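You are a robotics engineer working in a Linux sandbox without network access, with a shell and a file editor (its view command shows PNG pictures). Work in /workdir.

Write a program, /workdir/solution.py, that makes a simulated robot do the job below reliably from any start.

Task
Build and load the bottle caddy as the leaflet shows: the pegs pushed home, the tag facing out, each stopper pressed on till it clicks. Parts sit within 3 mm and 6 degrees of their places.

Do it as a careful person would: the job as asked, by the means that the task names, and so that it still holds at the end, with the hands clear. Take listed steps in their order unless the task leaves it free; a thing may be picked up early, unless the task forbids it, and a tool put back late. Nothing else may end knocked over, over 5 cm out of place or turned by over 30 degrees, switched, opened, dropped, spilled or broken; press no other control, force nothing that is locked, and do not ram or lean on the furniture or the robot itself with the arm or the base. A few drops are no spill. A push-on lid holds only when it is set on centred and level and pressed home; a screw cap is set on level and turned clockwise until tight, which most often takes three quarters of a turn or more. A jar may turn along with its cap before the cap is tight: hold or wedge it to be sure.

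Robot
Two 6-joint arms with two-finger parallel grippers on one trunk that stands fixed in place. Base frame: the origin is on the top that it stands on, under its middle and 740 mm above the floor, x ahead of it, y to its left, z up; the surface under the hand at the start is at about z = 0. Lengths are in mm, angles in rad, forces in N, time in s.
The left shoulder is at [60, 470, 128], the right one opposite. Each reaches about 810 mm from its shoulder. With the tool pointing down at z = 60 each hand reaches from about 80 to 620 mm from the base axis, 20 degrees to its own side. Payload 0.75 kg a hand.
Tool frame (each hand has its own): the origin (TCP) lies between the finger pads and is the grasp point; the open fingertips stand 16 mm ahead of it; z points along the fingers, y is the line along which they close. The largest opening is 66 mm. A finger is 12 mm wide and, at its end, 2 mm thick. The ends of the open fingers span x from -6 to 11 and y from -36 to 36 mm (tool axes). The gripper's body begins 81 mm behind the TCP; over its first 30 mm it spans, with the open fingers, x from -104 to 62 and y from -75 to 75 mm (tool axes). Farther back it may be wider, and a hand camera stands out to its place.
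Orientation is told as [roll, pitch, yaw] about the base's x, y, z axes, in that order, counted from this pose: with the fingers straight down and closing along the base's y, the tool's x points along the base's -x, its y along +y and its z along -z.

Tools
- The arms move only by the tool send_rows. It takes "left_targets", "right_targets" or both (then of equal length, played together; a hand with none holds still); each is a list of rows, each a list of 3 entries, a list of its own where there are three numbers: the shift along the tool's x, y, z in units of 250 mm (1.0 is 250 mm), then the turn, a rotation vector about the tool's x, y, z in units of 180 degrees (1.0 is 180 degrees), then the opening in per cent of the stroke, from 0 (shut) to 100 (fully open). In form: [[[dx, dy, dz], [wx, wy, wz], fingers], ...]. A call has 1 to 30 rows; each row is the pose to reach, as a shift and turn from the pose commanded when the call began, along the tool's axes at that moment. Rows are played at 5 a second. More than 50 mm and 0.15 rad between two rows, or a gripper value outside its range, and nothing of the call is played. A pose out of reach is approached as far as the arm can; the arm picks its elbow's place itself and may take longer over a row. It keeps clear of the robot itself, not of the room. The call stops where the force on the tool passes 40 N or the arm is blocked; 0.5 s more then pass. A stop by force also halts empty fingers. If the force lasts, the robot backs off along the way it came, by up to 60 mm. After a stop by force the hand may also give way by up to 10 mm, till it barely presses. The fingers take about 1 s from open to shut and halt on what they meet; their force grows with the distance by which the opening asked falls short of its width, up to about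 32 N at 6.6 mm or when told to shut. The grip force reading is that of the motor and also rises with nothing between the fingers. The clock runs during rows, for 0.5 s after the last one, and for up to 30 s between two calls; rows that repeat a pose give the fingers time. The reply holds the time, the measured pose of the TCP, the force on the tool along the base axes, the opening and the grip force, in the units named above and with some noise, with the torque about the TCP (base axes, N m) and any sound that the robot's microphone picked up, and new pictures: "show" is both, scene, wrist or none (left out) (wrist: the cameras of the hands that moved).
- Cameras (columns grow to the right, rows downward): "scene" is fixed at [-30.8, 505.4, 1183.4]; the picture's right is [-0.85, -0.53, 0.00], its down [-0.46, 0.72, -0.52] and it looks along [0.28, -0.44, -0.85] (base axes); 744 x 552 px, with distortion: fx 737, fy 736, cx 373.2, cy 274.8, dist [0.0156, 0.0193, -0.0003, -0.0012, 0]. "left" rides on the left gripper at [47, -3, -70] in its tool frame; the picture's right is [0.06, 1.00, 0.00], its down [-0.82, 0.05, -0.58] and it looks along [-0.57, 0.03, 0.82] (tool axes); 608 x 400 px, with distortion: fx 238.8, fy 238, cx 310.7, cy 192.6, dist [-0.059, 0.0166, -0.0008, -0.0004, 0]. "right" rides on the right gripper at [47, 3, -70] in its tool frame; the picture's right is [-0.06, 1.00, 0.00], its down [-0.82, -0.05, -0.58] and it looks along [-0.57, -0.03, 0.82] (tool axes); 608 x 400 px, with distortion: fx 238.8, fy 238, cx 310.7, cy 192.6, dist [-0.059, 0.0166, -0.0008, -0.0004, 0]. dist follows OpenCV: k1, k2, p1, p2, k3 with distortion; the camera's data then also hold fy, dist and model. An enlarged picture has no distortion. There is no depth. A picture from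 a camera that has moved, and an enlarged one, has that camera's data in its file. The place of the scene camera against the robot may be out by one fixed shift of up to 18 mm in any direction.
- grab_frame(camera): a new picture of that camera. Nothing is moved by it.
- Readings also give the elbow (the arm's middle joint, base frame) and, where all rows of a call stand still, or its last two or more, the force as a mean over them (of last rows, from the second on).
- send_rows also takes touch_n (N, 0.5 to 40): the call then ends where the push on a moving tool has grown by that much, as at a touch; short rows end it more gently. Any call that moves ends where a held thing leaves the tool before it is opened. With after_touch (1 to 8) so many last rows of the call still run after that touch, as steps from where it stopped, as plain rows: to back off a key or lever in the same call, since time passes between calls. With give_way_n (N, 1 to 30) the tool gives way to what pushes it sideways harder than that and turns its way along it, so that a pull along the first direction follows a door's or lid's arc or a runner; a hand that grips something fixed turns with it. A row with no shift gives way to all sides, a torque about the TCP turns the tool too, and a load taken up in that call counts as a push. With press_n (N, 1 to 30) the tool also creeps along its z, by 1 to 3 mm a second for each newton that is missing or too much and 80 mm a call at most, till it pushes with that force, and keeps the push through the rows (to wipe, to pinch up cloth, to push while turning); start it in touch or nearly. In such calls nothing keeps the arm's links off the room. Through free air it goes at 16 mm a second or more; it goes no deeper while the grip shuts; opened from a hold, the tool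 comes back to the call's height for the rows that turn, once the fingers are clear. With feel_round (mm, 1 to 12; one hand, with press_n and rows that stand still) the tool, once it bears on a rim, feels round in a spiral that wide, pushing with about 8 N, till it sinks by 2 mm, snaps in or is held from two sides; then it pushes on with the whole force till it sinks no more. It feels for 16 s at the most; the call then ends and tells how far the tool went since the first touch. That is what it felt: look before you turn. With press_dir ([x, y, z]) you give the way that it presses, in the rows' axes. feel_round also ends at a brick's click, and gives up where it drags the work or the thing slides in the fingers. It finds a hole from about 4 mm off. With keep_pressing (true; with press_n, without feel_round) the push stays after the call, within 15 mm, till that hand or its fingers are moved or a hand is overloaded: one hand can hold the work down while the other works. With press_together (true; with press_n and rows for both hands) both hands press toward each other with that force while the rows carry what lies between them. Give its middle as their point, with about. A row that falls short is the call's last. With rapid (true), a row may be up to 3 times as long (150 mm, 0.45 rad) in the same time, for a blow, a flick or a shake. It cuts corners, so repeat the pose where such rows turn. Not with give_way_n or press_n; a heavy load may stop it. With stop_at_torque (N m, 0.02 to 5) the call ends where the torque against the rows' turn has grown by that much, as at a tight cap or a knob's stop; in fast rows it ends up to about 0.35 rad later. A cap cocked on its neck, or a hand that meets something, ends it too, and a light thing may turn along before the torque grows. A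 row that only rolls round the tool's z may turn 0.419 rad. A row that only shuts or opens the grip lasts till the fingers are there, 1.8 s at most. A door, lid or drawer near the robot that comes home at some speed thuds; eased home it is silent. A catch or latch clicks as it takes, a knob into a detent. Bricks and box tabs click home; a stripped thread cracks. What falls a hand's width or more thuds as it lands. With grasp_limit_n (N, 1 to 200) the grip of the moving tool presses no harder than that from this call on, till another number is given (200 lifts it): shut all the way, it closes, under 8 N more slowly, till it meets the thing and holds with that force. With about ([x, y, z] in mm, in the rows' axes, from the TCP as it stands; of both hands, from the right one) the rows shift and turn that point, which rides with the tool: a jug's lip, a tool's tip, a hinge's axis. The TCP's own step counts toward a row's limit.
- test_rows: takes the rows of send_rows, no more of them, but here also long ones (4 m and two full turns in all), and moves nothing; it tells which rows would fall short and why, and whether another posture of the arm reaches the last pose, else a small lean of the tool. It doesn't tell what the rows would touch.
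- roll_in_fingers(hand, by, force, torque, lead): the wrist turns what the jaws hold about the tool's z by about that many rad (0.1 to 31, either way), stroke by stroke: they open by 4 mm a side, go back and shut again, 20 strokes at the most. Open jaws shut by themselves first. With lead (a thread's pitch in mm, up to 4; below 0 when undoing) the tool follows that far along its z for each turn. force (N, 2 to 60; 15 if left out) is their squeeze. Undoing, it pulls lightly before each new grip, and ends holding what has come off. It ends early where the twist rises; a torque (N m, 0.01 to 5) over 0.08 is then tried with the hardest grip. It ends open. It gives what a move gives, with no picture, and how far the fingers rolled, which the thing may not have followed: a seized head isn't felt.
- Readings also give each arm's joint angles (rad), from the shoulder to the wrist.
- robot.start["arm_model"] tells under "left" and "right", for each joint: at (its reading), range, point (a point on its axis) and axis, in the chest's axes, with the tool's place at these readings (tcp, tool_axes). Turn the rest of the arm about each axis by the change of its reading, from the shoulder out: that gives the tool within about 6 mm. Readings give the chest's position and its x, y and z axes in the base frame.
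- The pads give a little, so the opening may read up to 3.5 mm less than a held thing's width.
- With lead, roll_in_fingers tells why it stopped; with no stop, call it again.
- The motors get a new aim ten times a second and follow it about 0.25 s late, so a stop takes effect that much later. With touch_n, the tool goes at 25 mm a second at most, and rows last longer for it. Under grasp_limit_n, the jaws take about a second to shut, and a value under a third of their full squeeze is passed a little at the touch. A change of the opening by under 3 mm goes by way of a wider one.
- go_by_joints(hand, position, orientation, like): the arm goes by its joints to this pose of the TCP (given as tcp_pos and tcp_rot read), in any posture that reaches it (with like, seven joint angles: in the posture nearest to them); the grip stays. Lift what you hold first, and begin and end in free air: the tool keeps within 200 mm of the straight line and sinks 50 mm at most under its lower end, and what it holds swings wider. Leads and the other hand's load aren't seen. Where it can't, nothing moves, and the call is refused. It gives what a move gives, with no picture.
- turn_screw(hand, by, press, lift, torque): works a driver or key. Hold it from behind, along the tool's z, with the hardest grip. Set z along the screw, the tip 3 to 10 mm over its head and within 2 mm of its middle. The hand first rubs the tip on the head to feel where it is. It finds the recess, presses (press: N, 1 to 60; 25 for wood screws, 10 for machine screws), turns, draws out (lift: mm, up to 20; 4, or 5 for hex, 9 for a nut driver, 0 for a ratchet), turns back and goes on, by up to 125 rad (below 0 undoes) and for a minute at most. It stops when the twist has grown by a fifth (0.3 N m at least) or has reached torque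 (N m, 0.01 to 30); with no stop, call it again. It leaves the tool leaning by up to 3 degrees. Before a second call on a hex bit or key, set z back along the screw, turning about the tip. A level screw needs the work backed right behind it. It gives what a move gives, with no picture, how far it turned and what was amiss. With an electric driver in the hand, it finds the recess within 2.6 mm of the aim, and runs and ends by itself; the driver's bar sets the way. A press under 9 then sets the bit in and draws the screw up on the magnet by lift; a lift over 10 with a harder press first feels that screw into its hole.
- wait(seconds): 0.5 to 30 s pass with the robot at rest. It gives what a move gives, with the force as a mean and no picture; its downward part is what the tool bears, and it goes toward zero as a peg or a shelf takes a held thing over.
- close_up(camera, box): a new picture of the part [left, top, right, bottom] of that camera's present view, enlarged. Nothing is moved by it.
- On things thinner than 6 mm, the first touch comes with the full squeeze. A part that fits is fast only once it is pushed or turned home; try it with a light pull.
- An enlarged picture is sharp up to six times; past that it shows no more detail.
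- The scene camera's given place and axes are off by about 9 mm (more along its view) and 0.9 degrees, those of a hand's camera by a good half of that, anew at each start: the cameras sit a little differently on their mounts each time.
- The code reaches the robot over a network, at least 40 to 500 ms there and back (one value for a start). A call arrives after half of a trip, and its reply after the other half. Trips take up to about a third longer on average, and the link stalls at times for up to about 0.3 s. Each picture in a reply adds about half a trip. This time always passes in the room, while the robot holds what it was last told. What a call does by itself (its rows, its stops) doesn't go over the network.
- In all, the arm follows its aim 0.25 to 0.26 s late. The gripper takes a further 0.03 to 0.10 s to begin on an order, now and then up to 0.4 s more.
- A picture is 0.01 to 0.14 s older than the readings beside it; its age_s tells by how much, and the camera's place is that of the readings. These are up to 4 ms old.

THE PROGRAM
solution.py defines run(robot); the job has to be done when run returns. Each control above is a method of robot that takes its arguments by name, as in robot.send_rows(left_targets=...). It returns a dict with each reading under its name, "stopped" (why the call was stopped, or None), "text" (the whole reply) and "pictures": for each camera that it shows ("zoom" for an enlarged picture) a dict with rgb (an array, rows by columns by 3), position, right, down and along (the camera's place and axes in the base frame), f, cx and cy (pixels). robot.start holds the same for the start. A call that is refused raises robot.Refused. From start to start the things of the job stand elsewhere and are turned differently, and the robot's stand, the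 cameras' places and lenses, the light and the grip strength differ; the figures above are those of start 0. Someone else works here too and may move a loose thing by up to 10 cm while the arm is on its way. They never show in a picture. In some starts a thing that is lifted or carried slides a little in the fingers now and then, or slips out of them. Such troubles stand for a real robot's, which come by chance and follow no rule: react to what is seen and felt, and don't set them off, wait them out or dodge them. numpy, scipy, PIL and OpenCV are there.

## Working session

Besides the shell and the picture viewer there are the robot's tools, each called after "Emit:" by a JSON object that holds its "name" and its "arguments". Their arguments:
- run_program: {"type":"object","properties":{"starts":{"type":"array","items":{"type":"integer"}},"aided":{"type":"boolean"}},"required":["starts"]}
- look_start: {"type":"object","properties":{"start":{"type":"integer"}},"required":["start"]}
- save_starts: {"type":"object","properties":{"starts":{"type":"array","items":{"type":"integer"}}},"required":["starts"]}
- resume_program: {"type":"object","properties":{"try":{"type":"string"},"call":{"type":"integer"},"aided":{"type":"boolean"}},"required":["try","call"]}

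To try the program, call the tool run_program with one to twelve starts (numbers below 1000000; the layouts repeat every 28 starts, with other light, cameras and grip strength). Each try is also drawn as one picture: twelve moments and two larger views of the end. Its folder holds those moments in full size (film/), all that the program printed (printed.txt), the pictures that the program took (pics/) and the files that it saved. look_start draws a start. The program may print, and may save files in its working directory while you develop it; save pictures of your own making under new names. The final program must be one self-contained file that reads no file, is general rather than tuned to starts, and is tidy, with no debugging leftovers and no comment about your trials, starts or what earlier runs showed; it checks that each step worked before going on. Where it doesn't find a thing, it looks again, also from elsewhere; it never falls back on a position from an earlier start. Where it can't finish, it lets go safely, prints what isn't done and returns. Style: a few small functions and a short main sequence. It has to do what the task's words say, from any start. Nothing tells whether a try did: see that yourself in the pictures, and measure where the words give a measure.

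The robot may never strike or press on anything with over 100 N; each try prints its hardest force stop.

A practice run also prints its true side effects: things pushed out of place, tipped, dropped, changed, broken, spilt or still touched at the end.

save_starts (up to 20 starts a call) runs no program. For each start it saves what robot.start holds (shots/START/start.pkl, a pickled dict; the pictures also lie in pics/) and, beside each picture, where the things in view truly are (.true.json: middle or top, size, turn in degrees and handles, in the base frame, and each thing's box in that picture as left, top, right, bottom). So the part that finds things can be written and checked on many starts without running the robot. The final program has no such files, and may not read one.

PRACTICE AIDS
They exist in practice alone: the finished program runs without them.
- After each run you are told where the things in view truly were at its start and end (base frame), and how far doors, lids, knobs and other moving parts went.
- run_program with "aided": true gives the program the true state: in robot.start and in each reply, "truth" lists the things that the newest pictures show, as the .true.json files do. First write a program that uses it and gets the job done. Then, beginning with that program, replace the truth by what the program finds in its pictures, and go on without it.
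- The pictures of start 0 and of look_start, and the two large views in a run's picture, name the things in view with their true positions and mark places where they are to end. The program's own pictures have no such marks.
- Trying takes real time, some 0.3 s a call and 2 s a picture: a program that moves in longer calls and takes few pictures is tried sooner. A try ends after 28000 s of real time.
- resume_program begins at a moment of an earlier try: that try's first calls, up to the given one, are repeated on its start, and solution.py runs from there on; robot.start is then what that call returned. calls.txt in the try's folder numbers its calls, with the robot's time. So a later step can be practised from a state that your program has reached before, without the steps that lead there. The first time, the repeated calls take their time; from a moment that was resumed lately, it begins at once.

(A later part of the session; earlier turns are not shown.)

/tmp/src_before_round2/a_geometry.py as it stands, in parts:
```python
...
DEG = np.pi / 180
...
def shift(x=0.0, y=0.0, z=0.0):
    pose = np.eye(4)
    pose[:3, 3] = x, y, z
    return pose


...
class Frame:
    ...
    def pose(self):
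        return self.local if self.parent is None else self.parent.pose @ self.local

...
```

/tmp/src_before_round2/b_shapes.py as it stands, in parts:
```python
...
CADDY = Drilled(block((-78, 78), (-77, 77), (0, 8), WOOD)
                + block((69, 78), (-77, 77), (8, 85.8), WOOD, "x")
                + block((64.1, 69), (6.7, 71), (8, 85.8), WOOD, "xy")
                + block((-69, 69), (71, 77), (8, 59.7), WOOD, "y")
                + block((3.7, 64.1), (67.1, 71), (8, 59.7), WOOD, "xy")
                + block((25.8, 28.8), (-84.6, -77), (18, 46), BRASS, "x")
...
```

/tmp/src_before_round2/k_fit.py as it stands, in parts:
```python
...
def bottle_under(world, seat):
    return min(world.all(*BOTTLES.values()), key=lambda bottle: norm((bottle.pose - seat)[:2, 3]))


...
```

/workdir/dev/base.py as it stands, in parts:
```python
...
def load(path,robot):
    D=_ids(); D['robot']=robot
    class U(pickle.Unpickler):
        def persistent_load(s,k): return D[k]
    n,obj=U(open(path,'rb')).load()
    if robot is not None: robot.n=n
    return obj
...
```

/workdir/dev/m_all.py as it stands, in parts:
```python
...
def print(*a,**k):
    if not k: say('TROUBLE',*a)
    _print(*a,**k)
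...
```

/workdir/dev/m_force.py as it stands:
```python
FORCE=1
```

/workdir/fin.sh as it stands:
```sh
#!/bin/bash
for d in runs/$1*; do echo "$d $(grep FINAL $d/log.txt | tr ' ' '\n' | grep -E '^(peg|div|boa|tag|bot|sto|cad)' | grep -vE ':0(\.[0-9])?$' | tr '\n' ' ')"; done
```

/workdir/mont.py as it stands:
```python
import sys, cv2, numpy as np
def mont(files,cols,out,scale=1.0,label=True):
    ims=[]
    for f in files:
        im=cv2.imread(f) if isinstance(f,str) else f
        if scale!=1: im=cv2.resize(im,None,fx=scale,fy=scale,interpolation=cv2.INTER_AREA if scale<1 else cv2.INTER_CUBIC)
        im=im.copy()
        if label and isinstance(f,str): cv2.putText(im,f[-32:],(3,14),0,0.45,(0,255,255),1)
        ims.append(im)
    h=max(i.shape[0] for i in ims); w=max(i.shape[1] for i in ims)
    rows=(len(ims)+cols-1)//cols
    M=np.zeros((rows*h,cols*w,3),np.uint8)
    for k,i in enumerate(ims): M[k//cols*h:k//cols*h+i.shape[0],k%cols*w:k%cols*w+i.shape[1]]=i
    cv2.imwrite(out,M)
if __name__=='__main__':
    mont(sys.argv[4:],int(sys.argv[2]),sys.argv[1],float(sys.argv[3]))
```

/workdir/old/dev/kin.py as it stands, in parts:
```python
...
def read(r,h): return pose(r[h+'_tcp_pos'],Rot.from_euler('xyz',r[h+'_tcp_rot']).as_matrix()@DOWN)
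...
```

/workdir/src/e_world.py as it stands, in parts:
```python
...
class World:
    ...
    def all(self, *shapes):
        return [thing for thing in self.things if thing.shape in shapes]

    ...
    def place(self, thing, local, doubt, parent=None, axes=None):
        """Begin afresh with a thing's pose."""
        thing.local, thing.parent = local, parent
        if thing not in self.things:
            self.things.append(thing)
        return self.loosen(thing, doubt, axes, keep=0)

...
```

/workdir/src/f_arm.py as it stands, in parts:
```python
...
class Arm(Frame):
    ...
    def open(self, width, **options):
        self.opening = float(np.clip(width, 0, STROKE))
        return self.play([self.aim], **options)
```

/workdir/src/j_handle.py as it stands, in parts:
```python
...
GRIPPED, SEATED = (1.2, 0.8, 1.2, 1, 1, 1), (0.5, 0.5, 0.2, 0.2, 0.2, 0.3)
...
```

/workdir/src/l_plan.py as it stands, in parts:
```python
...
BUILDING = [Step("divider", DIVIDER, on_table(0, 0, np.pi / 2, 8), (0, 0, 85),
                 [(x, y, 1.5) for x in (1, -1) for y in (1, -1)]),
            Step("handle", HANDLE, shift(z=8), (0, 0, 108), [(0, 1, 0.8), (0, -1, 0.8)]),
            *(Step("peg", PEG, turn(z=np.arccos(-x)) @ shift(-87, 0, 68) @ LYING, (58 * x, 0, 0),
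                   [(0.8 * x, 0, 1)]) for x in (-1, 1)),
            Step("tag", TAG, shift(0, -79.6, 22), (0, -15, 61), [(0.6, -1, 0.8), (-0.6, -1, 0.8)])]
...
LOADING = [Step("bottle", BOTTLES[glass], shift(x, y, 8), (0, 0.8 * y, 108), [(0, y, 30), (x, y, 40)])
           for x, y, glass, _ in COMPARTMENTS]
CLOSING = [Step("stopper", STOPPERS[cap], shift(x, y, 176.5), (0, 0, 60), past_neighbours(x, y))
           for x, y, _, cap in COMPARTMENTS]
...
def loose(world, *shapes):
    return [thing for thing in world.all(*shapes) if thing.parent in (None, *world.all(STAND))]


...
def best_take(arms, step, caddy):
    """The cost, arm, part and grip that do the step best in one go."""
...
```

```bash
cd /workdir && cat > dev/t8.py <<'E'
# end states: can each bottle be gripped again with all stoppers on?
exec(open('/workdir/dev/base.py').read())
for d in sorted(glob.glob('/workdir/runs/02[4-9]_*')+glob.glob('/workdir/runs/03*')):
    if not os.path.exists(d+'/step12.ck'): continue
    try: arms,parts=load(d+'/step12.ck',None)
    except Exception as e: continue
    w=arms[0].world; c,=w.all(CADDY)
    for s,p in zip(BUILDING+LOADING+CLOSING,parts): s.part=p
    for s in CLOSING:
        if s.part is None: s.part=loose(w,s.shape)[0]
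        b=bottle_under(w,c.pose@s.seat); w.place(s.part,shift(z=168.5),SEATED,b)
    for a in arms: a.failed_takes=[]
    R=[best_take(arms,s,c) for s in LOADING]
    print(d[-12:],*['%.1f %s lean%d'%(r[0],r[1].side[0],round(np.arccos(-r[3][2,2])/DEG)) for r in R],sep=' | ')
E
python3 dev/t8.py > /tmp/t8.txt; wc -l /tmp/t8.txt; grep -c inf /tmp/t8.txt; grep -E "inf| [3-9]\.[0-9] " /tmp/t8.txt | head -20; tail -5 /tmp/t8.txt; grep -o "lean[0-9]*" /tmp/t8.txt | sort | uniq -c
```

```text
79 /tmp/t8.txt
0
024_start153 | 2.1 l lean30 | 3.9 r lean45 | 2.0 l lean15 | 1.9 r lean15
025_start165 | 2.0 r lean30 | 2.0 l lean15 | 4.4 r lean45 | 2.2 l lean30
025_start176 | 3.0 l lean30 | 2.8 r lean45 | 1.6 l lean15 | 1.6 l lean15
026_start209 | 2.1 l lean30 | 3.9 l lean30 | 1.7 l lean15 | 2.1 r lean30
026_start216 | 2.5 l lean30 | 4.2 r lean45 | 2.2 l lean30 | 1.8 r lean15
027_start233 | 1.9 l lean30 | 1.8 l lean15 | 3.9 l lean45 | 2.3 l lean30
027_start238 | 1.7 r lean15 | 1.6 r lean15 | 3.1 r lean30 | 2.4 l lean30
029_start244 | 2.6 l lean30 | 4.0 r lean45 | 2.0 l lean30 | 1.7 r lean15
029_start249 | 2.0 r lean30 | 1.9 l lean15 | 4.4 r lean45 | 2.3 l lean30
029_start250 | 1.9 l lean15 | 3.2 l lean30 | 1.6 l lean15 | 1.9 r lean30
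030_start261 | 2.0 r lean30 | 1.7 l lean15 | 3.3 r lean30 | 2.6 l lean30
035_start265 | 2.1 l lean30 | 4.2 r lean45 | 1.7 l lean15 | 1.8 r lean30
035_start266 | 1.8 r lean15 | 1.7 r lean15 | 4.7 r lean45 | 2.1 l lean30
035_start272 | 2.5 l lean30 | 4.2 r lean45 | 1.8 l lean15 | 2.0 r lean30
036_start266 | 1.8 r lean15 | 1.7 r lean15 | 4.7 r lean45 | 2.1 l lean30
035_start272 | 2.5 l lean30 | 4.2 r lean45 | 1.8 l lean15 | 2.0 r lean30
035_start273 | 1.7 l lean15 | 1.5 l lean15 | 1.7 r lean15 | 1.7 l lean15
035_start274 | 1.9 l lean15 | 2.3 r lean30 | 1.6 l lean15 | 1.7 r lean15
035_start275 | 1.8 r lean15 | 1.6 r lean15 | 1.6 l lean15 | 1.8 r lean15
036_start266 | 1.8 r lean15 | 1.7 r lean15 | 4.7 r lean45 | 2.1 l lean30
    246 lean15
     57 lean30
     13 lean45
```

Emit:
{"name": "run_program", "arguments": {"starts": [258,265,266,274,276,277,278,279,280,281,284,287], "aided": true}}

```text
start 258: the program ran to its end; ended at 1384 s after 795 calls; force stops 0; side effects: none; picture: runs/037_start258/film.png
truly, at the start (base frame, mm): bottle caddy middle [384.0, 53.0, 43.0], turned 81.0 degrees; cross divider middle [333.0, 267.0, 41.0], turned 3.0 degrees; handle board middle [388.0, 270.0, 92.0], turned -87.0 degrees; chalk tag middle [284.0, 264.0, 39.0], turned -87.0 degrees; locking peg middle [311.0, 461.0, 9.0], turned -170.0 degrees; locking peg middle [498.0, 242.0, 9.0], turned 175.0 degrees; small brown bottle middle [151.0, -56.0, 89.0], turned -10.0 degrees; small brown bottle middle [316.0, -259.0, 89.0], turned 48.0 degrees; small green bottle middle [381.0, -129.0, 89.0], turned -95.0 degrees; small green bottle middle [476.0, -119.0, 89.0], turned -89.0 degrees; yellow stopper middle [158.0, -226.0, 14.0], turned -5.0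 degrees; yellow stopper middle [401.0, -199.0, 14.0], turned 179.0 degrees; white stopper middle [146.0, -343.0, 14.0], turned 148.0 degrees; white stopper middle [307.0, -172.0, 14.0], turned 46.0 degrees; slotted board stand middle [338.0, 267.0, 15.0], turned -87.0 degrees; stopper block middle [338.0, -365.0, 8.0], turned -90.0 degrees
truly, at the end (base frame, mm): bottle caddy middle [388.0, 46.0, 43.0], turned 66.0 degrees; cross divider middle [385.0, 49.0, 41.0], turned 66.0 degrees; handle board middle [385.0, 48.0, 92.0], turned -114.0 degrees; chalk tag middle [458.0, 15.0, 53.0], turned 66.0 degrees; locking peg middle [415.0, 117.0, 68.0], turned -113.0 degrees; locking peg middle [354.0, -20.0, 68.0], turned 65.0 degrees; small brown bottle middle [364.0, 92.0, 97.0], turned 34.0 degrees; small brown bottle middle [405.0, 3.0, 97.0], turned 35.0 degrees; small green bottle middle [432.0, 63.0, 97.0], turned -64.0 degrees; small green bottle middle [337.0, 32.0, 97.0], turned -62.0 degrees; yellow stopper middle [405.0, 3.0, 191.0], turned 97.0 degrees; yellow stopper middle [364.0, 92.0, 191.0], turned 142.0 degrees; white stopper middle [337.0, 32.0, 191.0], turned 12.0 degrees; white stopper middle [432.0, 63.0, 191.0], turned 82.0 degrees; stopper block middle [338.0, -365.0, 8.0], turned -90.0 degrees; slotted board stand middle [336.0, 271.0, 15.0], turned -81.0 degrees

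start 265: the program ran to its end; ended at 1767 s after 917 calls; force stops 0; side effects: none; picture: runs/037_start265/film.png
truly, at the start (base frame, mm): bottle caddy middle [318.0, 27.0, 43.0], turned -97.0 degrees; cross divider middle [374.0, 309.0, 41.0], turned -28.0 degrees; handle board middle [423.0, 283.0, 92.0], turned -118.0 degrees; chalk tag middle [331.0, 333.0, 39.0], turned -118.0 degrees; locking peg middle [205.0, 287.0, 9.0], turned 90.0 degrees; locking peg middle [457.0, 173.0, 9.0], turned 43.0 degrees; small brown bottle middle [311.0, -115.0, 89.0], turned 38.0 degrees; small brown bottle middle [185.0, -137.0, 89.0], turned 24.0 degrees; small green bottle middle [81.0, -159.0, 89.0], turned 12.0 degrees; small green bottle middle [121.0, 32.0, 89.0], turned 23.0 degrees; yellow stopper middle [390.0, -148.0, 14.0], turned 13.0 degrees; yellow stopper middle [415.0, -440.0, 14.0], turned -7.0 degrees; white stopper middle [388.0, -455.0, 14.0], turned 162.0 degrees; white stopper middle [466.0, -102.0, 14.0], turned -46.0 degrees; slotted board stand middle [379.0, 307.0, 15.0], turned -118.0 degrees; stopper block middle [439.0, -350.0, 8.0], turned -72.0 degrees
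truly, at the end (base frame, mm): bottle caddy middle [388.0, 38.0, 43.0], turned -76.0 degrees; cross divider middle [391.0, 40.0, 41.0], turned -76.0 degrees; handle board middle [391.0, 40.0, 92.0], turned 104.0 degrees; chalk tag middle [315.0, 19.0, 53.0], turned -76.0 degrees; locking peg middle [410.0, -34.0, 68.0], turned 104.0 degrees; locking peg middle [373.0, 112.0, 68.0], turned -75.0 degrees; small brown bottle middle [436.0, 17.0, 97.0], turned 51.0 degrees; small brown bottle middle [346.0, 61.0, 97.0], turned 96.0 degrees; small green bottle middle [364.0, -3.0, 97.0], turned -22.0 degrees; small green bottle middle [421.0, 79.0, 97.0], turned 53.0 degrees; yellow stopper middle [346.0, 61.0, 191.0], turned -26.0 degrees; yellow stopper middle [436.0, 17.0, 191.0], turned 41.0 degrees; white stopper middle [364.0, -3.0, 191.0], turned 141.0 degrees; white stopper middle [421.0, 79.0, 191.0], turned -90.0 degrees; slotted board stand middle [378.0, 307.0, 15.0], turned -119.0 degrees; stopper block middle [439.0, -350.0, 8.0], turned -72.0 degrees
peg: the peg doesn't find its hole
stopper: the yellow stopper was not where it had been
bottle: the green bottle doesn't sit right

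start 266: the program ran to its end; ended at 1582 s after 919 calls; force stops 0; side effects: none; picture: runs/037_start266/film.png
truly, at the start (base frame, mm): bottle caddy middle [410.0, -51.0, 43.0], turned 145.0 degrees; cross divider middle [249.0, 175.0, 41.0], turned 36.0 degrees; handle board middle [294.0, 207.0, 92.0], turned -54.0 degrees; chalk tag middle [209.0, 146.0, 39.0], turned -54.0 degrees; locking peg middle [239.0, 334.0, 9.0], turned 160.0 degrees; locking peg middle [408.0, 307.0, 9.0], turned -126.0 degrees; small brown bottle middle [353.0, -217.0, 89.0], turned -61.0 degrees; small brown bottle middle [173.0, -244.0, 89.0], turned 98.0 degrees; small green bottle middle [342.0, -521.0, 89.0], turned 171.0 degrees; small green bottle middle [510.0, -327.0, 89.0], turned 45.0 degrees; yellow stopper middle [273.0, -481.0, 14.0], turned 28.0 degrees; yellow stopper middle [97.0, -288.0, 14.0], turned 36.0 degrees; white stopper middle [293.0, -293.0, 14.0], turned 88.0 degrees; white stopper middle [137.0, -58.0, 14.0], turned -112.0 degrees; slotted board stand middle [253.0, 178.0, 15.0], turned -54.0 degrees; stopper block middle [338.0, -415.0, 8.0], turned -90.0 degrees
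truly, at the end (base frame, mm): bottle caddy middle [423.0, -76.0, 43.0], turned 156.0 degrees; cross divider middle [421.0, -79.0, 41.0], turned -24.0 degrees; handle board middle [422.0, -80.0, 92.0], turned -24.0 degrees; chalk tag middle [455.0, -6.0, 53.0], turned 156.0 degrees; locking peg middle [352.0, -48.0, 68.0], turned -22.0 degrees; locking peg middle [489.0, -110.0, 68.0], turned 155.0 degrees; small brown bottle middle [465.0, -58.0, 97.0], turned -89.0 degrees; small brown bottle middle [375.0, -100.0, 97.0], turned 81.0 degrees; small green bottle middle [437.0, -125.0, 97.0], turned -146.0 degrees; small green bottle middle [406.0, -31.0, 97.0], turned 45.0 degrees; yellow stopper middle [465.0, -58.0, 191.0], turned 160.0 degrees; yellow stopper middle [375.0, -100.0, 191.0], turned -125.0 degrees; white stopper middle [437.0, -125.0, 191.0], turned -19.0 degrees; white stopper middle [406.0, -31.0, 191.0], turned 128.0 degrees; stopper block middle [338.0, -415.0, 8.0], turned -90.0 degrees; dial thermometer middle [338.0, 725.0, 43.0], turned -90.0 degrees
peg: the peg doesn't sit right
bottle: the right arm can't reach there
bottle: the right arm can't reach there
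bottle: the green bottle doesn't sit right
bottle: the fingers missed the green bottle
bottle: the brown bottle doesn't sit right
bottle: the brown bottle has slid in the fingers
bottle: the brown bottle was not where it had been
bottle: the brown bottle was not where it had been
bottle: the brown bottle was not where it had been
bottle: the brown bottle was not where it had been
bottle: the brown bottle was not where it had been
bottle: the brown bottle was not where it had been
Stopped, as too many attempts went wrong. Not done or not checked: bottle, stopper, stopper, stopper, stopper, peg, peg.

start 274: the program ran to its end; ended at 1054 s after 701 calls; force stops 0; side effects: none; picture: runs/037_start274/film.png
truly, at the start (base frame, mm): bottle caddy middle [231.0, 30.0, 43.0], turned -78.0 degrees; cross divider middle [246.0, 236.0, 41.0], turned -3.0 degrees; handle board middle [301.0, 233.0, 92.0], turned -93.0 degrees; chalk tag middle [197.0, 238.0, 39.0], turned -93.0 degrees; locking peg middle [198.0, 422.0, 9.0], turned -153.0 degrees; small brown bottle middle [370.0, -179.0, 89.0], turned 142.0 degrees; small brown bottle middle [167.0, -170.0, 89.0], turned -101.0 degrees; small green bottle middle [387.0, 127.0, 89.0], turned 15.0 degrees; small green bottle middle [486.0, -459.0, 89.0], turned -176.0 degrees; yellow stopper middle [447.0, -124.0, 14.0], turned -151.0 degrees; yellow stopper middle [364.0, -299.0, 14.0], turned -150.0 degrees; white stopper middle [505.0, -269.0, 14.0], turned 62.0 degrees; white stopper middle [251.0, -159.0, 14.0], turned 86.0 degrees; stopper block middle [338.0, -365.0, 8.0], turned -90.0 degrees; slotted board stand middle [251.0, 235.0, 15.0], turned -93.0 degrees; leaflet middle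 [649.0, -15.0, 133.0], turned -90.0 degrees
truly, at the end (base frame, mm): bottle caddy middle [234.0, 30.0, 43.0], turned -82.0 degrees; cross divider middle [238.0, 31.0, 41.0], turned -82.0 degrees; handle board middle [238.0, 31.0, 92.0], turned -83.0 degrees; chalk tag middle [158.0, 20.0, 53.0], turned -82.0 degrees; locking peg middle [228.0, 104.0, 68.0], turned -82.0 degrees; locking peg middle [247.0, -43.0, 68.0], turned 97.0 degrees; small brown bottle middle [197.0, 60.0, 97.0], turned 178.0 degrees; small brown bottle middle [278.0, 3.0, 97.0], turned -85.0 degrees; small green bottle middle [270.0, 67.0, 97.0], turned 17.0 degrees; small green bottle middle [205.0, -7.0, 97.0], turned -107.0 degrees; yellow stopper middle [278.0, 3.0, 191.0], turned -146.0 degrees; yellow stopper middle [197.0, 60.0, 191.0], turned -32.0 degrees; white stopper middle [205.0, -7.0, 191.0], turned 152.0 degrees; white stopper middle [270.0, 67.0, 191.0], turned 6.0 degrees; stopper block middle [338.0, -365.0, 8.0], turned -90.0 degrees; slotted board stand middle [248.0, 236.0, 15.0], turned -93.0 degrees
bottle: the green bottle doesn't sit right

start 276: the program ran to its end; ended at 1120 s after 715 calls; force stops 0; side effects: none; picture: runs/037_start276/film.png
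truly, at the start (base frame, mm): bottle caddy middle [189.0, 80.0, 43.0], turned -150.0 degrees; cross divider middle [334.0, 301.0, 41.0], turned 0.0 degrees; handle board middle [389.0, 300.0, 92.0], turned -90.0 degrees; chalk tag middle [285.0, 301.0, 39.0], turned -90.0 degrees; locking peg middle [485.0, 340.0, 9.0], turned 2.0 degrees; locking peg middle [388.0, 60.0, 9.0], turned 13.0 degrees; small brown bottle middle [366.0, -57.0, 89.0], turned -115.0 degrees; small brown bottle middle [277.0, -472.0, 89.0], turned -161.0 degrees; small green bottle middle [464.0, 56.0, 89.0], turned 66.0 degrees; small green bottle middle [60.0, -260.0, 89.0], turned 173.0 degrees; yellow stopper middle [251.0, -160.0, 14.0], turned -19.0 degrees; yellow stopper middle [276.0, -95.0, 14.0], turned 155.0 degrees; white stopper middle [474.0, -397.0, 14.0], turned -31.0 degrees; white stopper middle [189.0, -162.0, 14.0], turned 29.0 degrees; stopper block middle [338.0, -365.0, 8.0], turned -90.0 degrees; slotted board stand middle [339.0, 301.0, 15.0], turned -90.0 degrees
truly, at the end (base frame, mm): bottle caddy middle [188.0, 82.0, 43.0], turned -138.0 degrees; cross divider middle [191.0, 79.0, 41.0], turned 42.0 degrees; handle board middle [191.0, 79.0, 92.0], turned 42.0 degrees; chalk tag middle [136.0, 139.0, 53.0], turned -138.0 degrees; locking peg middle [246.0, 129.0, 68.0], turned -139.0 degrees; locking peg middle [135.0, 28.0, 68.0], turned 43.0 degrees; small brown bottle middle [191.0, 129.0, 97.0], turned -121.0 degrees; small brown bottle middle [191.0, 28.0, 97.0], turned -99.0 degrees; small green bottle middle [142.0, 83.0, 97.0], turned 60.0 degrees; small green bottle middle [239.0, 73.0, 97.0], turned 127.0 degrees; yellow stopper middle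 [191.0, 28.0, 191.0], turned -115.0 degrees; yellow stopper middle [191.0, 129.0, 191.0], turned 113.0 degrees; white stopper middle [239.0, 73.0, 191.0], turned -39.0 degrees; white stopper middle [142.0, 83.0, 191.0], turned -47.0 degrees; stopper block middle [338.0, -365.0, 8.0], turned -90.0 degrees; slotted board stand middle [340.0, 301.0, 15.0], turned -90.0 degrees
stopper: the white stopper was not where it had been

start 277: the program ran to its end; ended at 1420 s after 777 calls; force stops 0; side effects: none; picture: runs/037_start277/film.png
truly, at the start (base frame, mm): bottle caddy middle [365.0, 48.0, 43.0], turned 115.0 degrees; cross divider middle [425.0, 280.0, 41.0], turned 28.0 degrees; handle board middle [473.0, 306.0, 92.0], turned -62.0 degrees; chalk tag middle [381.0, 257.0, 39.0], turned -62.0 degrees; locking peg middle [223.0, 161.0, 9.0], turned 67.0 degrees; locking peg middle [223.0, 226.0, 9.0], turned -153.0 degrees; small brown bottle middle [161.0, 74.0, 89.0], turned 96.0 degrees; small brown bottle middle [383.0, -274.0, 89.0], turned 100.0 degrees; small green bottle middle [323.0, -154.0, 89.0], turned -3.0 degrees; small green bottle middle [501.0, -453.0, 89.0], turned -112.0 degrees; yellow stopper middle [257.0, -218.0, 14.0], turned 104.0 degrees; yellow stopper middle [202.0, -429.0, 14.0], turned 30.0 degrees; white stopper middle [194.0, -251.0, 14.0], turned 108.0 degrees; white stopper middle [408.0, -161.0, 14.0], turned 15.0 degrees; stopper block middle [338.0, -365.0, 8.0], turned -90.0 degrees; slotted board stand middle [429.0, 283.0, 15.0], turned -62.0 degrees
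truly, at the end (base frame, mm): bottle caddy middle [371.0, 41.0, 43.0], turned 113.0 degrees; cross divider middle [367.0, 40.0, 41.0], turned 113.0 degrees; handle board middle [367.0, 40.0, 92.0], turned -67.0 degrees; chalk tag middle [441.0, 70.0, 53.0], turned 113.0 degrees; locking peg middle [337.0, 107.0, 68.0], turned -66.0 degrees; locking peg middle [397.0, -29.0, 68.0], turned 113.0 degrees; small brown bottle middle [414.0, 23.0, 97.0], turned 134.0 degrees; small brown bottle middle [318.0, 55.0, 97.0], turned 159.0 degrees; small green bottle middle [388.0, 85.0, 97.0], turned -10.0 degrees; small green bottle middle [347.0, -5.0, 97.0], turned -66.0 degrees; yellow stopper middle [414.0, 23.0, 191.0], turned 19.0 degrees; yellow stopper middle [318.0, 55.0, 191.0], turned -142.0 degrees; white stopper middle [347.0, -5.0, 191.0], turned -60.0 degrees; white stopper middle [388.0, 85.0, 191.0], turned -27.0 degrees; stopper block middle [338.0, -365.0, 8.0], turned -90.0 degrees; slotted board stand middle [427.0, 282.0, 15.0], turned -61.0 degrees
bottle: the green bottle doesn't sit right
bottle: the brown bottle doesn't sit right

start 278: the program ran to its end; ended at 1312 s after 765 calls; force stops 0; side effects: none; picture: runs/037_start278/film.png
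truly, at the start (base frame, mm): bottle caddy middle [295.0, 59.0, 43.0], turned -75.0 degrees; cross divider middle [394.0, 258.0, 41.0], turned 5.0 degrees; handle board middle [449.0, 263.0, 92.0], turned -85.0 degrees; chalk tag middle [345.0, 254.0, 39.0], turned -85.0 degrees; locking peg middle [247.0, 430.0, 9.0], turned -16.0 degrees; locking peg middle [132.0, 252.0, 9.0], turned -39.0 degrees; small brown bottle middle [125.0, -45.0, 89.0], turned -15.0 degrees; small brown bottle middle [454.0, -117.0, 89.0], turned 68.0 degrees; small green bottle middle [195.0, -459.0, 89.0], turned -33.0 degrees; small green bottle middle [447.0, -271.0, 89.0], turned -16.0 degrees; yellow stopper middle [489.0, -345.0, 14.0], turned 82.0 degrees; yellow stopper middle [159.0, -198.0, 14.0], turned -80.0 degrees; white stopper middle [107.0, -153.0, 14.0], turned -122.0 degrees; white stopper middle [371.0, -231.0, 14.0], turned 170.0 degrees; stopper block middle [338.0, -365.0, 8.0], turned -90.0 degrees; slotted board stand middle [399.0, 259.0, 15.0], turned -85.0 degrees
truly, at the end (base frame, mm): bottle caddy middle [301.0, 55.0, 43.0], turned -76.0 degrees; cross divider middle [304.0, 57.0, 41.0], turned 104.0 degrees; handle board middle [305.0, 56.0, 92.0], turned -75.0 degrees; chalk tag middle [227.0, 35.0, 53.0], turned -76.0 degrees; locking peg middle [323.0, -16.0, 68.0], turned 104.0 degrees; locking peg middle [285.0, 129.0, 68.0], turned -75.0 degrees; small brown bottle middle [261.0, 79.0, 97.0], turned 39.0 degrees; small brown bottle middle [348.0, 32.0, 97.0], turned 131.0 degrees; small green bottle middle [278.0, 14.0, 97.0], turned 65.0 degrees; small green bottle middle [332.0, 98.0, 97.0], turned 122.0 degrees; yellow stopper middle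 [261.0, 79.0, 191.0], turned 94.0 degrees; yellow stopper middle [348.0, 32.0, 191.0], turned 3.0 degrees; white stopper middle [332.0, 98.0, 191.0], turned -93.0 degrees; white stopper middle [278.0, 14.0, 191.0], turned 119.0 degrees; stopper block middle [338.0, -365.0, 8.0], turned -90.0 degrees; slotted board stand middle [392.0, 259.0, 15.0], turned -85.0 degrees
peg: the peg was not where it had been
bottle: the green bottle doesn't sit right

start 279: the program ran to its end; ended at 1069 s after 726 calls; force stops 0; side effects: none; picture: runs/037_start279/film.png
truly, at the start (base frame, mm): bottle caddy middle [324.0, 77.0, 43.0], turned -174.0 degrees; cross divider middle [345.0, 258.0, 41.0], turned 2.0 degrees; handle board middle [400.0, 261.0, 92.0], turned -88.0 degrees; chalk tag middle [296.0, 256.0, 39.0], turned -88.0 degrees; locking peg middle [467.0, 168.0, 9.0], turned 167.0 degrees; locking peg middle [168.0, 254.0, 9.0], turned -128.0 degrees; small brown bottle middle [146.0, -147.0, 89.0], turned 128.0 degrees; small brown bottle middle [249.0, -462.0, 89.0], turned -100.0 degrees; small green bottle middle [165.0, -254.0, 89.0], turned -126.0 degrees; small green bottle middle [445.0, -140.0, 89.0], turned 112.0 degrees; yellow stopper middle [344.0, -87.0, 14.0], turned 58.0 degrees; yellow stopper middle [542.0, -283.0, 14.0], turned -106.0 degrees; white stopper middle [426.0, -54.0, 14.0], turned 164.0 degrees; white stopper middle [410.0, -224.0, 14.0], turned -114.0 degrees; slotted board stand middle [350.0, 259.0, 15.0], turned -88.0 degrees; stopper block middle [338.0, -365.0, 8.0], turned -90.0 degrees
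truly, at the end (base frame, mm): bottle caddy middle [312.0, 67.0, 43.0], turned -162.0 degrees; cross divider middle [313.0, 64.0, 41.0], turned 18.0 degrees; handle board middle [313.0, 63.0, 92.0], turned 18.0 degrees; chalk tag middle [288.0, 139.0, 53.0], turned -162.0 degrees; locking peg middle [242.0, 40.0, 68.0], turned 18.0 degrees; locking peg middle [384.0, 86.0, 68.0], turned -163.0 degrees; small brown bottle middle [333.0, 108.0, 97.0], turned 149.0 degrees; small brown bottle middle [290.0, 19.0, 97.0], turned -33.0 degrees; small green bottle middle [356.0, 37.0, 97.0], turned -159.0 degrees; small green bottle middle [269.0, 89.0, 97.0], turned 119.0 degrees; yellow stopper middle [333.0, 108.0, 191.0], turned 28.0 degrees; yellow stopper middle [290.0, 19.0, 191.0], turned 2.0 degrees; white stopper middle [356.0, 37.0, 191.0], turned 121.0 degrees; white stopper middle [269.0, 89.0, 191.0], turned -132.0 degrees; stopper block middle [338.0, -365.0, 8.0], turned -90.0 degrees; slotted board stand middle [346.0, 259.0, 15.0], turned -88.0 degrees

start 280: the program ran to its end; ended at 1419 s after 820 calls; force stops 0; side effects: none; picture: runs/037_start280/film.png
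truly, at the start (base frame, mm): bottle caddy middle [303.0, 1.0, 43.0], turned 67.0 degrees; cross divider middle [339.0, 215.0, 41.0], turned 2.0 degrees; handle board middle [394.0, 217.0, 92.0], turned -88.0 degrees; chalk tag middle [290.0, 214.0, 39.0], turned -88.0 degrees; locking peg middle [485.0, 135.0, 9.0], turned -25.0 degrees; locking peg middle [486.0, 227.0, 9.0], turned -27.0 degrees; small brown bottle middle [310.0, -170.0, 89.0], turned 133.0 degrees; small brown bottle middle [554.0, -291.0, 89.0], turned 74.0 degrees; small green bottle middle [358.0, -320.0, 89.0], turned 9.0 degrees; small green bottle middle [457.0, -133.0, 89.0], turned 166.0 degrees; yellow stopper middle [402.0, -494.0, 14.0], turned 35.0 degrees; yellow stopper middle [292.0, -271.0, 14.0], turned 45.0 degrees; white stopper middle [387.0, -250.0, 14.0], turned -138.0 degrees; white stopper middle [141.0, -87.0, 14.0], turned 58.0 degrees; stopper block middle [338.0, -415.0, 8.0], turned -90.0 degrees; slotted board stand middle [344.0, 215.0, 15.0], turned -88.0 degrees
truly, at the end (base frame, mm): bottle caddy middle [279.0, 18.0, 43.0], turned 59.0 degrees; cross divider middle [276.0, 20.0, 41.0], turned 59.0 degrees; handle board middle [275.0, 20.0, 92.0], turned -121.0 degrees; chalk tag middle [344.0, -22.0, 53.0], turned 59.0 degrees; locking peg middle [314.0, 84.0, 68.0], turned -121.0 degrees; locking peg middle [238.0, -44.0, 68.0], turned 59.0 degrees; small brown bottle middle [290.0, -27.0, 97.0], turned 136.0 degrees; small brown bottle middle [260.0, 66.0, 97.0], turned 157.0 degrees; small green bottle middle [227.0, 10.0, 97.0], turned 54.0 degrees; small green bottle middle [325.0, 31.0, 97.0], turned 175.0 degrees; yellow stopper middle [260.0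, 66.0, 191.0], turned 16.0 degrees; yellow stopper middle [290.0, -27.0, 191.0], turned -43.0 degrees; white stopper middle [227.0, 10.0, 191.0], turned 155.0 degrees; white stopper middle [325.0, 31.0, 191.0], turned 67.0 degrees; stopper block middle [338.0, -415.0, 8.0], turned -90.0 degrees; dial thermometer middle [338.0, 725.0, 43.0], turned -90.0 degrees
bottle: the brown bottle doesn't sit right

start 281: the program ran to its end; ended at 1321 s after 714 calls; force stops 0; side effects: none; picture: runs/037_start281/film.png
truly, at the start (base frame, mm): bottle caddy middle [229.0, 10.0, 43.0], turned 178.0 degrees; cross divider middle [233.0, 312.0, 41.0], turned -8.0 degrees; handle board middle [287.0, 304.0, 92.0], turned -98.0 degrees; chalk tag middle [184.0, 319.0, 39.0], turned -98.0 degrees; locking peg middle [144.0, 169.0, 9.0], turned 143.0 degrees; locking peg middle [274.0, 150.0, 9.0], turned 19.0 degrees; small brown bottle middle [441.0, -197.0, 89.0], turned 155.0 degrees; small brown bottle middle [114.0, -124.0, 89.0], turned 14.0 degrees; small green bottle middle [400.0, -448.0, 89.0], turned -62.0 degrees; small green bottle middle [344.0, -204.0, 89.0], turned 49.0 degrees; yellow stopper middle [300.0, -118.0, 14.0], turned 89.0 degrees; yellow stopper middle [165.0, -282.0, 14.0], turned -119.0 degrees; white stopper middle [218.0, -167.0, 14.0], turned 13.0 degrees; white stopper middle [79.0, -352.0, 14.0], turned 66.0 degrees; leaflet middle [474.0, 152.0, 133.0], turned -80.0 degrees; stopper block middle [238.0, -365.0, 8.0], turned -90.0 degrees
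truly, at the end (base frame, mm): bottle caddy middle [230.0, 14.0, 43.0], turned 151.0 degrees; cross divider middle [228.0, 10.0, 41.0], turned 151.0 degrees; handle board middle [228.0, 11.0, 92.0], turned -29.0 degrees; chalk tag middle [268.0, 80.0, 53.0], turned 150.0 degrees; locking peg middle [294.0, -25.0, 68.0], turned 151.0 degrees; locking peg middle [163.0, 47.0, 68.0], turned -31.0 degrees; small brown bottle middle [180.0, -4.0, 97.0], turned 177.0 degrees; small brown bottle middle [276.0, 25.0, 97.0], turned -1.0 degrees; small green bottle middle [239.0, -37.0, 97.0], turned 9.0 degrees; small green bottle middle [218.0, 60.0, 97.0], turned 107.0 degrees; yellow stopper middle [276.0, 25.0, 191.0], turned 31.0 degrees; yellow stopper middle [180.0, -4.0, 191.0], turned 45.0 degrees; white stopper middle [218.0, 60.0, 191.0], turned 97.0 degrees; white stopper middle [239.0, -37.0, 191.0], turned -163.0 degrees; stopper block middle [238.0, -365.0, 8.0], turned -90.0 degrees; slotted board stand middle [235.0, 312.0, 15.0], turned -98.0 degrees
bottle: the right arm finds no free way

start 284: the program ran to its end; ended at 1312 s after 887 calls; force stops 0; side effects: none; picture: runs/037_start284/film.png
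truly, at the start (base frame, mm): bottle caddy middle [274.0, 64.0, 43.0], turned 121.0 degrees; cross divider middle [311.0, 262.0, 41.0], turned 1.0 degrees; handle board middle [366.0, 263.0, 92.0], turned -89.0 degrees; chalk tag middle [262.0, 260.0, 39.0], turned -89.0 degrees; locking peg middle [441.0, 237.0, 9.0], turned 0.0 degrees; locking peg middle [456.0, 71.0, 9.0], turned 149.0 degrees; small brown bottle middle [486.0, -148.0, 89.0], turned 11.0 degrees; small brown bottle middle [385.0, -132.0, 89.0], turned 149.0 degrees; small green bottle middle [252.0, -163.0, 89.0], turned 163.0 degrees; small green bottle middle [146.0, -274.0, 89.0], turned -152.0 degrees; yellow stopper middle [331.0, -277.0, 14.0], turned -107.0 degrees; yellow stopper middle [249.0, -293.0, 14.0], turned -168.0 degrees; white stopper middle [482.0, -390.0, 14.0], turned -121.0 degrees; white stopper middle [393.0, -275.0, 14.0], turned 125.0 degrees; slotted board stand middle [316.0, 262.0, 15.0], turned -89.0 degrees; stopper block middle [338.0, -365.0, 8.0], turned -90.0 degrees
truly, at the end (base frame, mm): bottle caddy middle [275.0, 70.0, 43.0], turned 141.0 degrees; cross divider middle [273.0, 67.0, 41.0], turned 141.0 degrees; handle board middle [273.0, 67.0, 92.0], turned -39.0 degrees; chalk tag middle [323.0, 130.0, 53.0], turned 141.0 degrees; locking peg middle [214.0, 114.0, 68.0], turned -38.0 degrees; small brown bottle middle [223.0, 59.0, 97.0], turned 51.0 degrees; small brown bottle middle [322.0, 74.0, 97.0], turned 97.0 degrees; small green bottle middle [269.0, 116.0, 97.0], turned 155.0 degrees; small green bottle middle [276.0, 18.0, 97.0], turned -142.0 degrees; yellow stopper middle [322.0, 74.0, 191.0], turned 5.0 degrees; yellow stopper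 middle [223.0, 59.0, 191.0], turned 6.0 degrees; white stopper middle [276.0, 18.0, 191.0], turned 23.0 degrees; white stopper middle [269.0, 116.0, 191.0], turned 94.0 degrees; stopper block middle [338.0, -365.0, 8.0], turned -90.0 degrees; slotted board stand middle [312.0, 262.0, 15.0], turned -88.0 degrees; dial thermometer middle [338.0, 775.0, 43.0], turned -90.0 degrees
peg: the peg was not where it had been
bottle: the left arm was held up on its way: stopped in row 9 (left hand): the held thing left the tool; the commanded pose is now the measured one
stopper: the yellow stopper was not where it had been
bottle: the brown bottle doesn't sit right
bottle: the brown bottle doesn't sit right

start 287: the program ran to its end; ended at 1421 s after 742 calls; force stops 0; side effects: none; picture: runs/037_start287/film.png
truly, at the start (base frame, mm): bottle caddy middle [272.0, -18.0, 43.0], turned -116.0 degrees; cross divider middle [328.0, 276.0, 41.0], turned 2.0 degrees; handle board middle [383.0, 278.0, 92.0], turned -88.0 degrees; chalk tag middle [279.0, 274.0, 39.0], turned -88.0 degrees; locking peg middle [187.0, 466.0, 9.0], turned -148.0 degrees; locking peg middle [423.0, 100.0, 9.0], turned 32.0 degrees; small brown bottle middle [209.0, -188.0, 89.0], turned 3.0 degrees; small brown bottle middle [388.0, -196.0, 89.0], turned 52.0 degrees; small green bottle middle [462.0, -287.0, 89.0], turned 105.0 degrees; small green bottle middle [302.0, -479.0, 89.0], turned -97.0 degrees; yellow stopper middle [422.0, -47.0, 14.0], turned 50.0 degrees; yellow stopper middle [361.0, -291.0, 14.0], turned 57.0 degrees; white stopper middle [399.0, -423.0, 14.0], turned -20.0 degrees; white stopper middle [84.0, -192.0, 14.0], turned -2.0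 degrees; stopper block middle [338.0, -365.0, 8.0], turned -90.0 degrees; slotted board stand middle [333.0, 276.0, 15.0], turned -88.0 degrees
truly, at the end (base frame, mm): bottle caddy middle [251.0, 10.0, 43.0], turned -130.0 degrees; cross divider middle [254.0, 8.0, 41.0], turned 50.0 degrees; handle board middle [254.0, 8.0, 92.0], turned -130.0 degrees; chalk tag middle [192.0, 58.0, 53.0], turned -130.0 degrees; locking peg middle [205.0, -50.0, 68.0], turned 50.0 degrees; locking peg middle [301.0, 64.0, 68.0], turned -131.0 degrees; small brown bottle middle [261.0, -41.0, 97.0], turned 9.0 degrees; small brown bottle middle [248.0, 58.0, 97.0], turned 87.0 degrees; small green bottle middle [304.0, 9.0, 97.0], turned 135.0 degrees; small green bottle middle [204.0, 5.0, 97.0], turned -34.0 degrees; yellow stopper middle [261.0, -41.0, 191.0], turned 50.0 degrees; yellow stopper middle [248.0, 58.0, 191.0], turned -157.0 degrees; white stopper middle [304.0, 9.0, 191.0], turned 136.0 degrees; white stopper middle [204.0, 5.0, 191.0], turned 87.0 degrees; stopper block middle [338.0, -365.0, 8.0], turned -90.0 degrees; slotted board stand middle [331.0, 276.0, 15.0], turned -88.0 degrees
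peg: the left arm falls short
stopper: the yellow stopper was not where it had been
```

```bash
cd /workdir; for d in runs/037*; do echo "$d $(grep ENDOFF $d/log.txt)  pops $(grep -c "'pop'" $d/log.txt)"; done; ./fin.sh 037; sed -n '/^== 13/,/^== end/p' runs/037_start266/log.txt | cut -c1-150 | head -90
```

```text
runs/037_start258 ENDOFF off[-1.9, 0.4] off[0.4, -0.3] off[-0.8, -0.6] off[-0.7, 0.6] 205.0 205.0 205.0 205.0  pops 0
runs/037_start265 ENDOFF off[-0.7, 1.5] off[1.8, -2.2] off[1.3, -0.2] off[2.5, 1.9] 205.0 205.0 205.0 205.0  pops 0
runs/037_start266 ENDOFF off[2.5, -0.8] off[0.6, 1.1] off[0.8, -1.2] off[0.4, -1.5] 205.0 205.0 205.0 205.0  pops 0
runs/037_start274 ENDOFF off[-1.1, 0.0] off[-0.4, -0.7] off[2.2, 0.3] off[-0.6, -1.4] 205.0 205.0 205.0 205.0  pops 0
runs/037_start276 ENDOFF off[-0.0, -0.5] off[0.6, 1.5] off[0.2, 0.9] off[1.8, 0.2] 205.0 205.0 205.0 205.0  pops 0
runs/037_start277 ENDOFF off[-0.3, -0.0] off[-0.3, 2.8] off[-0.1, -0.3] off[0.1, -0.4] 205.0 205.0 205.0 205.0  pops 0
runs/037_start278 ENDOFF off[0.9, -0.3] off[0.6, -0.2] off[1.1, 0.5] off[-0.3, 0.2] 205.0 205.0 205.0 205.0  pops 0
runs/037_start279 ENDOFF off[0.8, 0.3] off[2.2, -1.3] off[0.8, 1.9] off[0.5, -1.4] 205.0 205.0 205.0 205.0  pops 0
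runs/037_start280 ENDOFF off[0.7, -0.1] off[-2.1, 0.6] off[-0.1, -0.0] off[1.4, -0.2] 205.0 205.0 205.0 205.0  pops 10
runs/037_start281 ENDOFF off[1.5, -0.5] off[-1.4, 0.6] off[0.9, -0.2] off[-0.7, -1.9] 205.0 205.0 205.0 205.0  pops 0
runs/037_start284 ENDOFF off[0.2, 1.1] off[-0.3, 0.2] off[0.3, 0.9] off[0.2, -0.4] 205.0 205.0 205.0 205.0  pops 0
runs/037_start287 ENDOFF off[-0.6, 0.3] off[-1.1, -0.3] off[0.5, 1.1] off[0.8, 0.1] 205.0 205.0 205.0 205.0  pops 0
runs/037_start258 tag:3 peg:4 peg:4 
runs/037_start265 peg:4 peg:4 
runs/037_start266 tag:3 peg:15 peg:15 
runs/037_start274 tag:2 peg:3 peg:3 
runs/037_start276 tag:3 peg:4 peg:4 
runs/037_start277 peg:3 peg:4 
runs/037_start278 tag:3 peg:4 peg:4 
runs/037_start279 peg:3 peg:4 
runs/037_start280 tag:2 peg:4 peg:4 
runs/037_start281 peg:4 peg:4 
runs/037_start284 tag:3 peg:4 peg:4 
runs/037_start287 peg:4 peg:4 
== 13 bottle 757 cpu 129
o181 c758 caddy 0.91 /45 s0.7 [-0.2 0.1 -0.2 0.1 -0. -0. ]  
o181 c758 bottle 0.70 0.73 /59 s1.1 [ 2.6 1.4 -5.7 2.7 -0.3 0. ]  at [ 1.2 -0.7]
RESULT brown bottle [-0. 1.4 0. 0.1 -0.3 0.1] ['snap'] TRUE bottle tilt 0 yaw -89.0 z [8.0, 186.0] off[2.4, -0.5]
== 14 bottle 758 cpu 129
o182 c759 caddy 0.92 /51 s0.8 [-0.2 0.1 -0.3 0. -0. -0. ]  
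o182 c759 bottle 0.59 0.61 /44 s0.7 [ 0.4 1.7 6.1 -0.7 -1.7 -0. ] NOT SEEN at [-0.7 -1. ]
o183 c762 caddy 0.80 /181 s1.3 [-0.3 0.5 -0.9 0. -0.1 0.1]  
o183 c762 bottle 0.66 0.71 /101 s0.6 [-0.1 2. 0.8 1.2 -0.5 -0. ]  at [-1.2 -0.2]
RESULT green bottle [ 1.1 -0.4 0. -0. -0.4 -0. ] ['snap'] TRUE bottle tilt 0 yaw 45.0 z [8.0, 186.0] off[0.2, -1.2]
== 15 bottle 762 cpu 130
o184 c763 caddy 0.80 0.80 0.80 /182 s1.4 [-0.5 0.6 -0.9 -0. -0. -0. ]  
o184 c763 bottle 0.60 0.76 /45 s1.3 [ -0.8 0.4 -11.3 5.7 4.9 0. ]  at [ 1.9 -1.8]
RESULT green bottle [ -1.9 1.8 -10.2 5.3 4.4 -1.2] ['snap'] TRUE bottle tilt 0 yaw -148.0 z [8.0, 186.0] off[3.4, 0.3]
TROUBLE bottle: the green bottle doesn't sit right
TAKE right green bottle [ 437. -135. 86.] c765
o185 c769 caddy 0.93 /296 s1.2 [-0.3 0.6 -0. -0.1 -0.1 -0.1]  
o185 c769 bottle 0.34 /100 s1.4 [ 1. -2.4 2.1 -1.8 -1.2 0. ] NOT SEEN at [ 1.9 -1.8]
o186 c771 caddy 0.96 /287 s1.1 [ 0. -0. 0.1 -0.1 -0.2 0. ]  
o186 c771 bottle 0.36 /104 s1.4 [-0.1 -0.8 1.3 -1.6 -1. 0. ] NOT SEEN at [ 1.9 -1.8]
settle 0.6 in 0
c774 F [-2. -1. 2.] 
c775 F [-4. -4. -0.] 
c776 F [ 2. 1. -5.] 
TROUBLE bottle: the fingers missed the green bottle
o187 c781 caddy 0.97 /264 s0.9 [ 0.1 -0.1 0. -0.1 0. 0. ]  
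o188 c785 caddy 0.90 /21 s0.3 [-0.2 0.4 0.1 0. 0. -0. ]  
o188 c785 bottle 0.85 /39 s1.4 [ 1.4 -2.1 0.1 0.2 -0. -0. ]  at [0.7 0.4]
RESULT green bottle [-0.7 -0.4 0. 0.1 0. -1. ] ['snap'] TRUE bottle tilt 0 yaw -147.0 z [8.0, 186.0] off[2.1, 0.8]
FORCED
TAKE right green bottle [ 434. -128. 97.] c785
o189 c789 caddy 0.91 /238 s1.0 [-0.8 0.1 0.2 0. -0. -0. ]  
o189 c789 bottle 0.55 /67 s1.6 [-1.1 0.3 0.3 -0.1 -0. 0. ] NOT SEEN at [0.7 0.3]
o190 c791 caddy 0.89 /177 s0.6 [-0.2 0. 0.2 -0. -0. -0. ]  
o190 c791 bottle 0.85 /26 s0.9 [-0.7 -0.5 -0.2 -0.1 0. -0. ]  at [1.3 0.7]
settle 0.9 in 0
c794 F [-1. -1. 3.] 
o191 c796 bottle 0.91 /34 s0.8 [-0.1 -0.6 -0.1 -0.5 -0.4 0. ]  rel [ 2.5 4.6 4.9 1.1 -0.2 -0.9]
settle 0.9 in 3
settle 0.5 in 0
LET_GO green bottle tool y in caddy [-0.9 -0.5] [-0.2 0.4 2.1]
c803 F [10. 7. 1.] rel [-1.1 -0.7 1.4 -0.1 0.2 0. ]
o192 c804 caddy 0.86 /292 s0.5 [ 0.1 -0.1 -0.1 0. 0. 0. ]  
o192 c804 bottle 0.83 /29 s0.6 [ 0.7 1.3 -0.1 -0. -0.1 0. ]  at [-0.7 -1. ]
o193 c806 caddy 0.87 /249 s0.3 [ 0.1 -0. 0.1 -0. 0. -0. ]  
o193 c806 bottle 0.75 0.83 /46 s1.0 [ 2.9 -0.4 -3.1 0. -0.2 0. ]  at [-0.8 -1.2]
RESULT green bottle [ 0.8 1.2 -0. 0. -0.1 0.1] ['snap'] TRUE bottle tilt 0 yaw -146.0 z [8.0, 186.0] off[0.7, -0.9]
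== 16 bottle 806 cpu 134
o194 c807 caddy 0.86 /295 s1.0 [0.1 0.1 0. 0. 0. 0. ]  
o194 c807 bottle 0.59 0.66 /104 s1.7 [-0.9 -4.9 -6.5 -1.5 0.6 0. ] NOT SEEN at [0.8 1.4]
o195 c810 caddy 0.94 /87 s0.4 [ 0. 0. -0.1 -0.1 -0. -0. ]  
o195 c810 bottle 0.71 0.60 /78 s2.0 [ 1.8 0.8 0. 0.4 -0.4 0. ]  at [ 0.4 -0.4]
RESULT brown bottle [ 0.2 0.5 0. 0.3 -0.3 -0.2] ['snap'] TRUE bottle tilt 0 yaw 83.0 z [8.0, 186.0] off[3.1, 0.4]
FORCED
TAKE right brown bottle [ 374. -100. 97.] c810
o196 c814 caddy 0.91 /227 s0.4 [-0. -0.1 -0.2 0. -0. -0.1]  
o196 c814 bottle 0.58 /149 s2.7 [-0.9 1.4 1.3 -0.1 -0. -0. ] NOT SEEN at [ 0.3 -0.4]
o197 c816 caddy 0.78 0.80 0.79 /213 s1.0 [ 0.3 -0.3 -0.6 0.1 -0.1 -0.1]  
o197 c816 bottle 0.60 /146 s4.0 [-2.4 1.9 1.1 0.2 0.8 -0. ] NOT SEEN at [ 0.4 -0.4]
settle 0.5 in 0
c819 F [-3. -2. 3.] 
o198 c821 bottle 0.59 0.58 0.60 /124 s0.5 [-0. 0.2 6.3 0.1 -0.2 0. ] NOT SEEN rel [ 1.7 2.6 4. 0.1 -0.3 -0.3]
settle 0.8 in 2
settle 0.8 in 3
LET_GO brown bottle tool y in caddy [ 0.9 -0.5] [ 0.8 -0.1 1.7]
c830 F [ 2. 4. -3.] rel [ 0. -2.6 6.1 -0.6 0.1 0.2]
o199 c831 caddy 0.96 /237 s0.2 [-0.3 -0.4 0.2 -0. 0. 0. ]  
o199 c831 bottle 0.67 /107 s1.4 [ 0.2 0.5 0.7 0.2 -0.2 0. ]  at [ 0.1 -0.5]
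o200 c833 caddy 0.95 /241 s0.6 [-0.2 0. -0.2 0. 0. -0. ]  
o200 c833 bottle 0.58 0.69 /127 s1.6 [-0.4 -4.2 -9.8 2.6 3.1 -0. ]  at [-3.6 1.9]
RESULT brown bottle [ 0.2 -4. -8.6 1.8 2.5 0.2] ['snap'] TRUE bottle tilt 0 yaw 84.0 z [8.0, 186.0] off[2.2, 0.0]
TROUBLE bottle: the brown bottle doesn't sit right
TAKE right brown bottle [ 382. -103. 88.] c835
o201 c839 caddy 0.94 /157 s0.4 [-0.2 -0.2 -0.1 -0. 0. -0.1]  
o201 c839 bottle 0.13 /92 s1.7 [-2.1 3.5 -1. 2.1 1.2 0. ] NOT SEEN at [-3.6 1.9]
o202 c841 caddy 0.87 /156 s0.4 [-0.2 0. -0.1 -0. 0. -0.1]  
o202 c841 bottle 0.15 /89 s1.6 [-2.6 3.6 1.2 1. 0.7 0. ] NOT SEEN at [-3.6 1.9]
settle 0.9 in 0
c844 F [-1. -1. 2.] 
o203 c846 bottle 0.27 0.44 0.68 /50 s1.2 [-4.8 4.8 12.2 2. 0.1 0.7]  rel [ 1.6 7.9 5.7 1. -4.6 1. ]
c847 F [ 1. 4. 14.] rel [ 0.4 -3.1 2.9 -0.9 -4.1 1.2]
LET_GO brown bottle tool y in caddy [ 0.9 -0.5] [ 0.4 -3.1 2.9]
c848 F [-0. 1. 0.] rel [ 1.2 -3.2 3. -1. -4.1 1.2]
TROUBLE bottle: the brown bottle has slid in the fingers
o204 c854 caddy 0.95 /332 s1.2 [-0.3 -0.2 -0.3 -0.2 0.1 -0. ]  
TAKE right brown bottle [ 380. -101. 100.] c855
o205 c858 bottle 0.41 0.39 0.41 /82 s3.1 [-3.6 -3. 4.1 -2.8 0.4 0.2] NOT SEEN 
LOOK_FOR brown bottle [ 380. -101. 100.] c858
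LOOK not found brown bottle [ 380. -101. 100.] 0.01 2
o206 c862 bottle 0.45 /53 s0.5 [-0.3 -2.4 -0.1 -0.1 -0.1 0. ] NOT SEEN 
```

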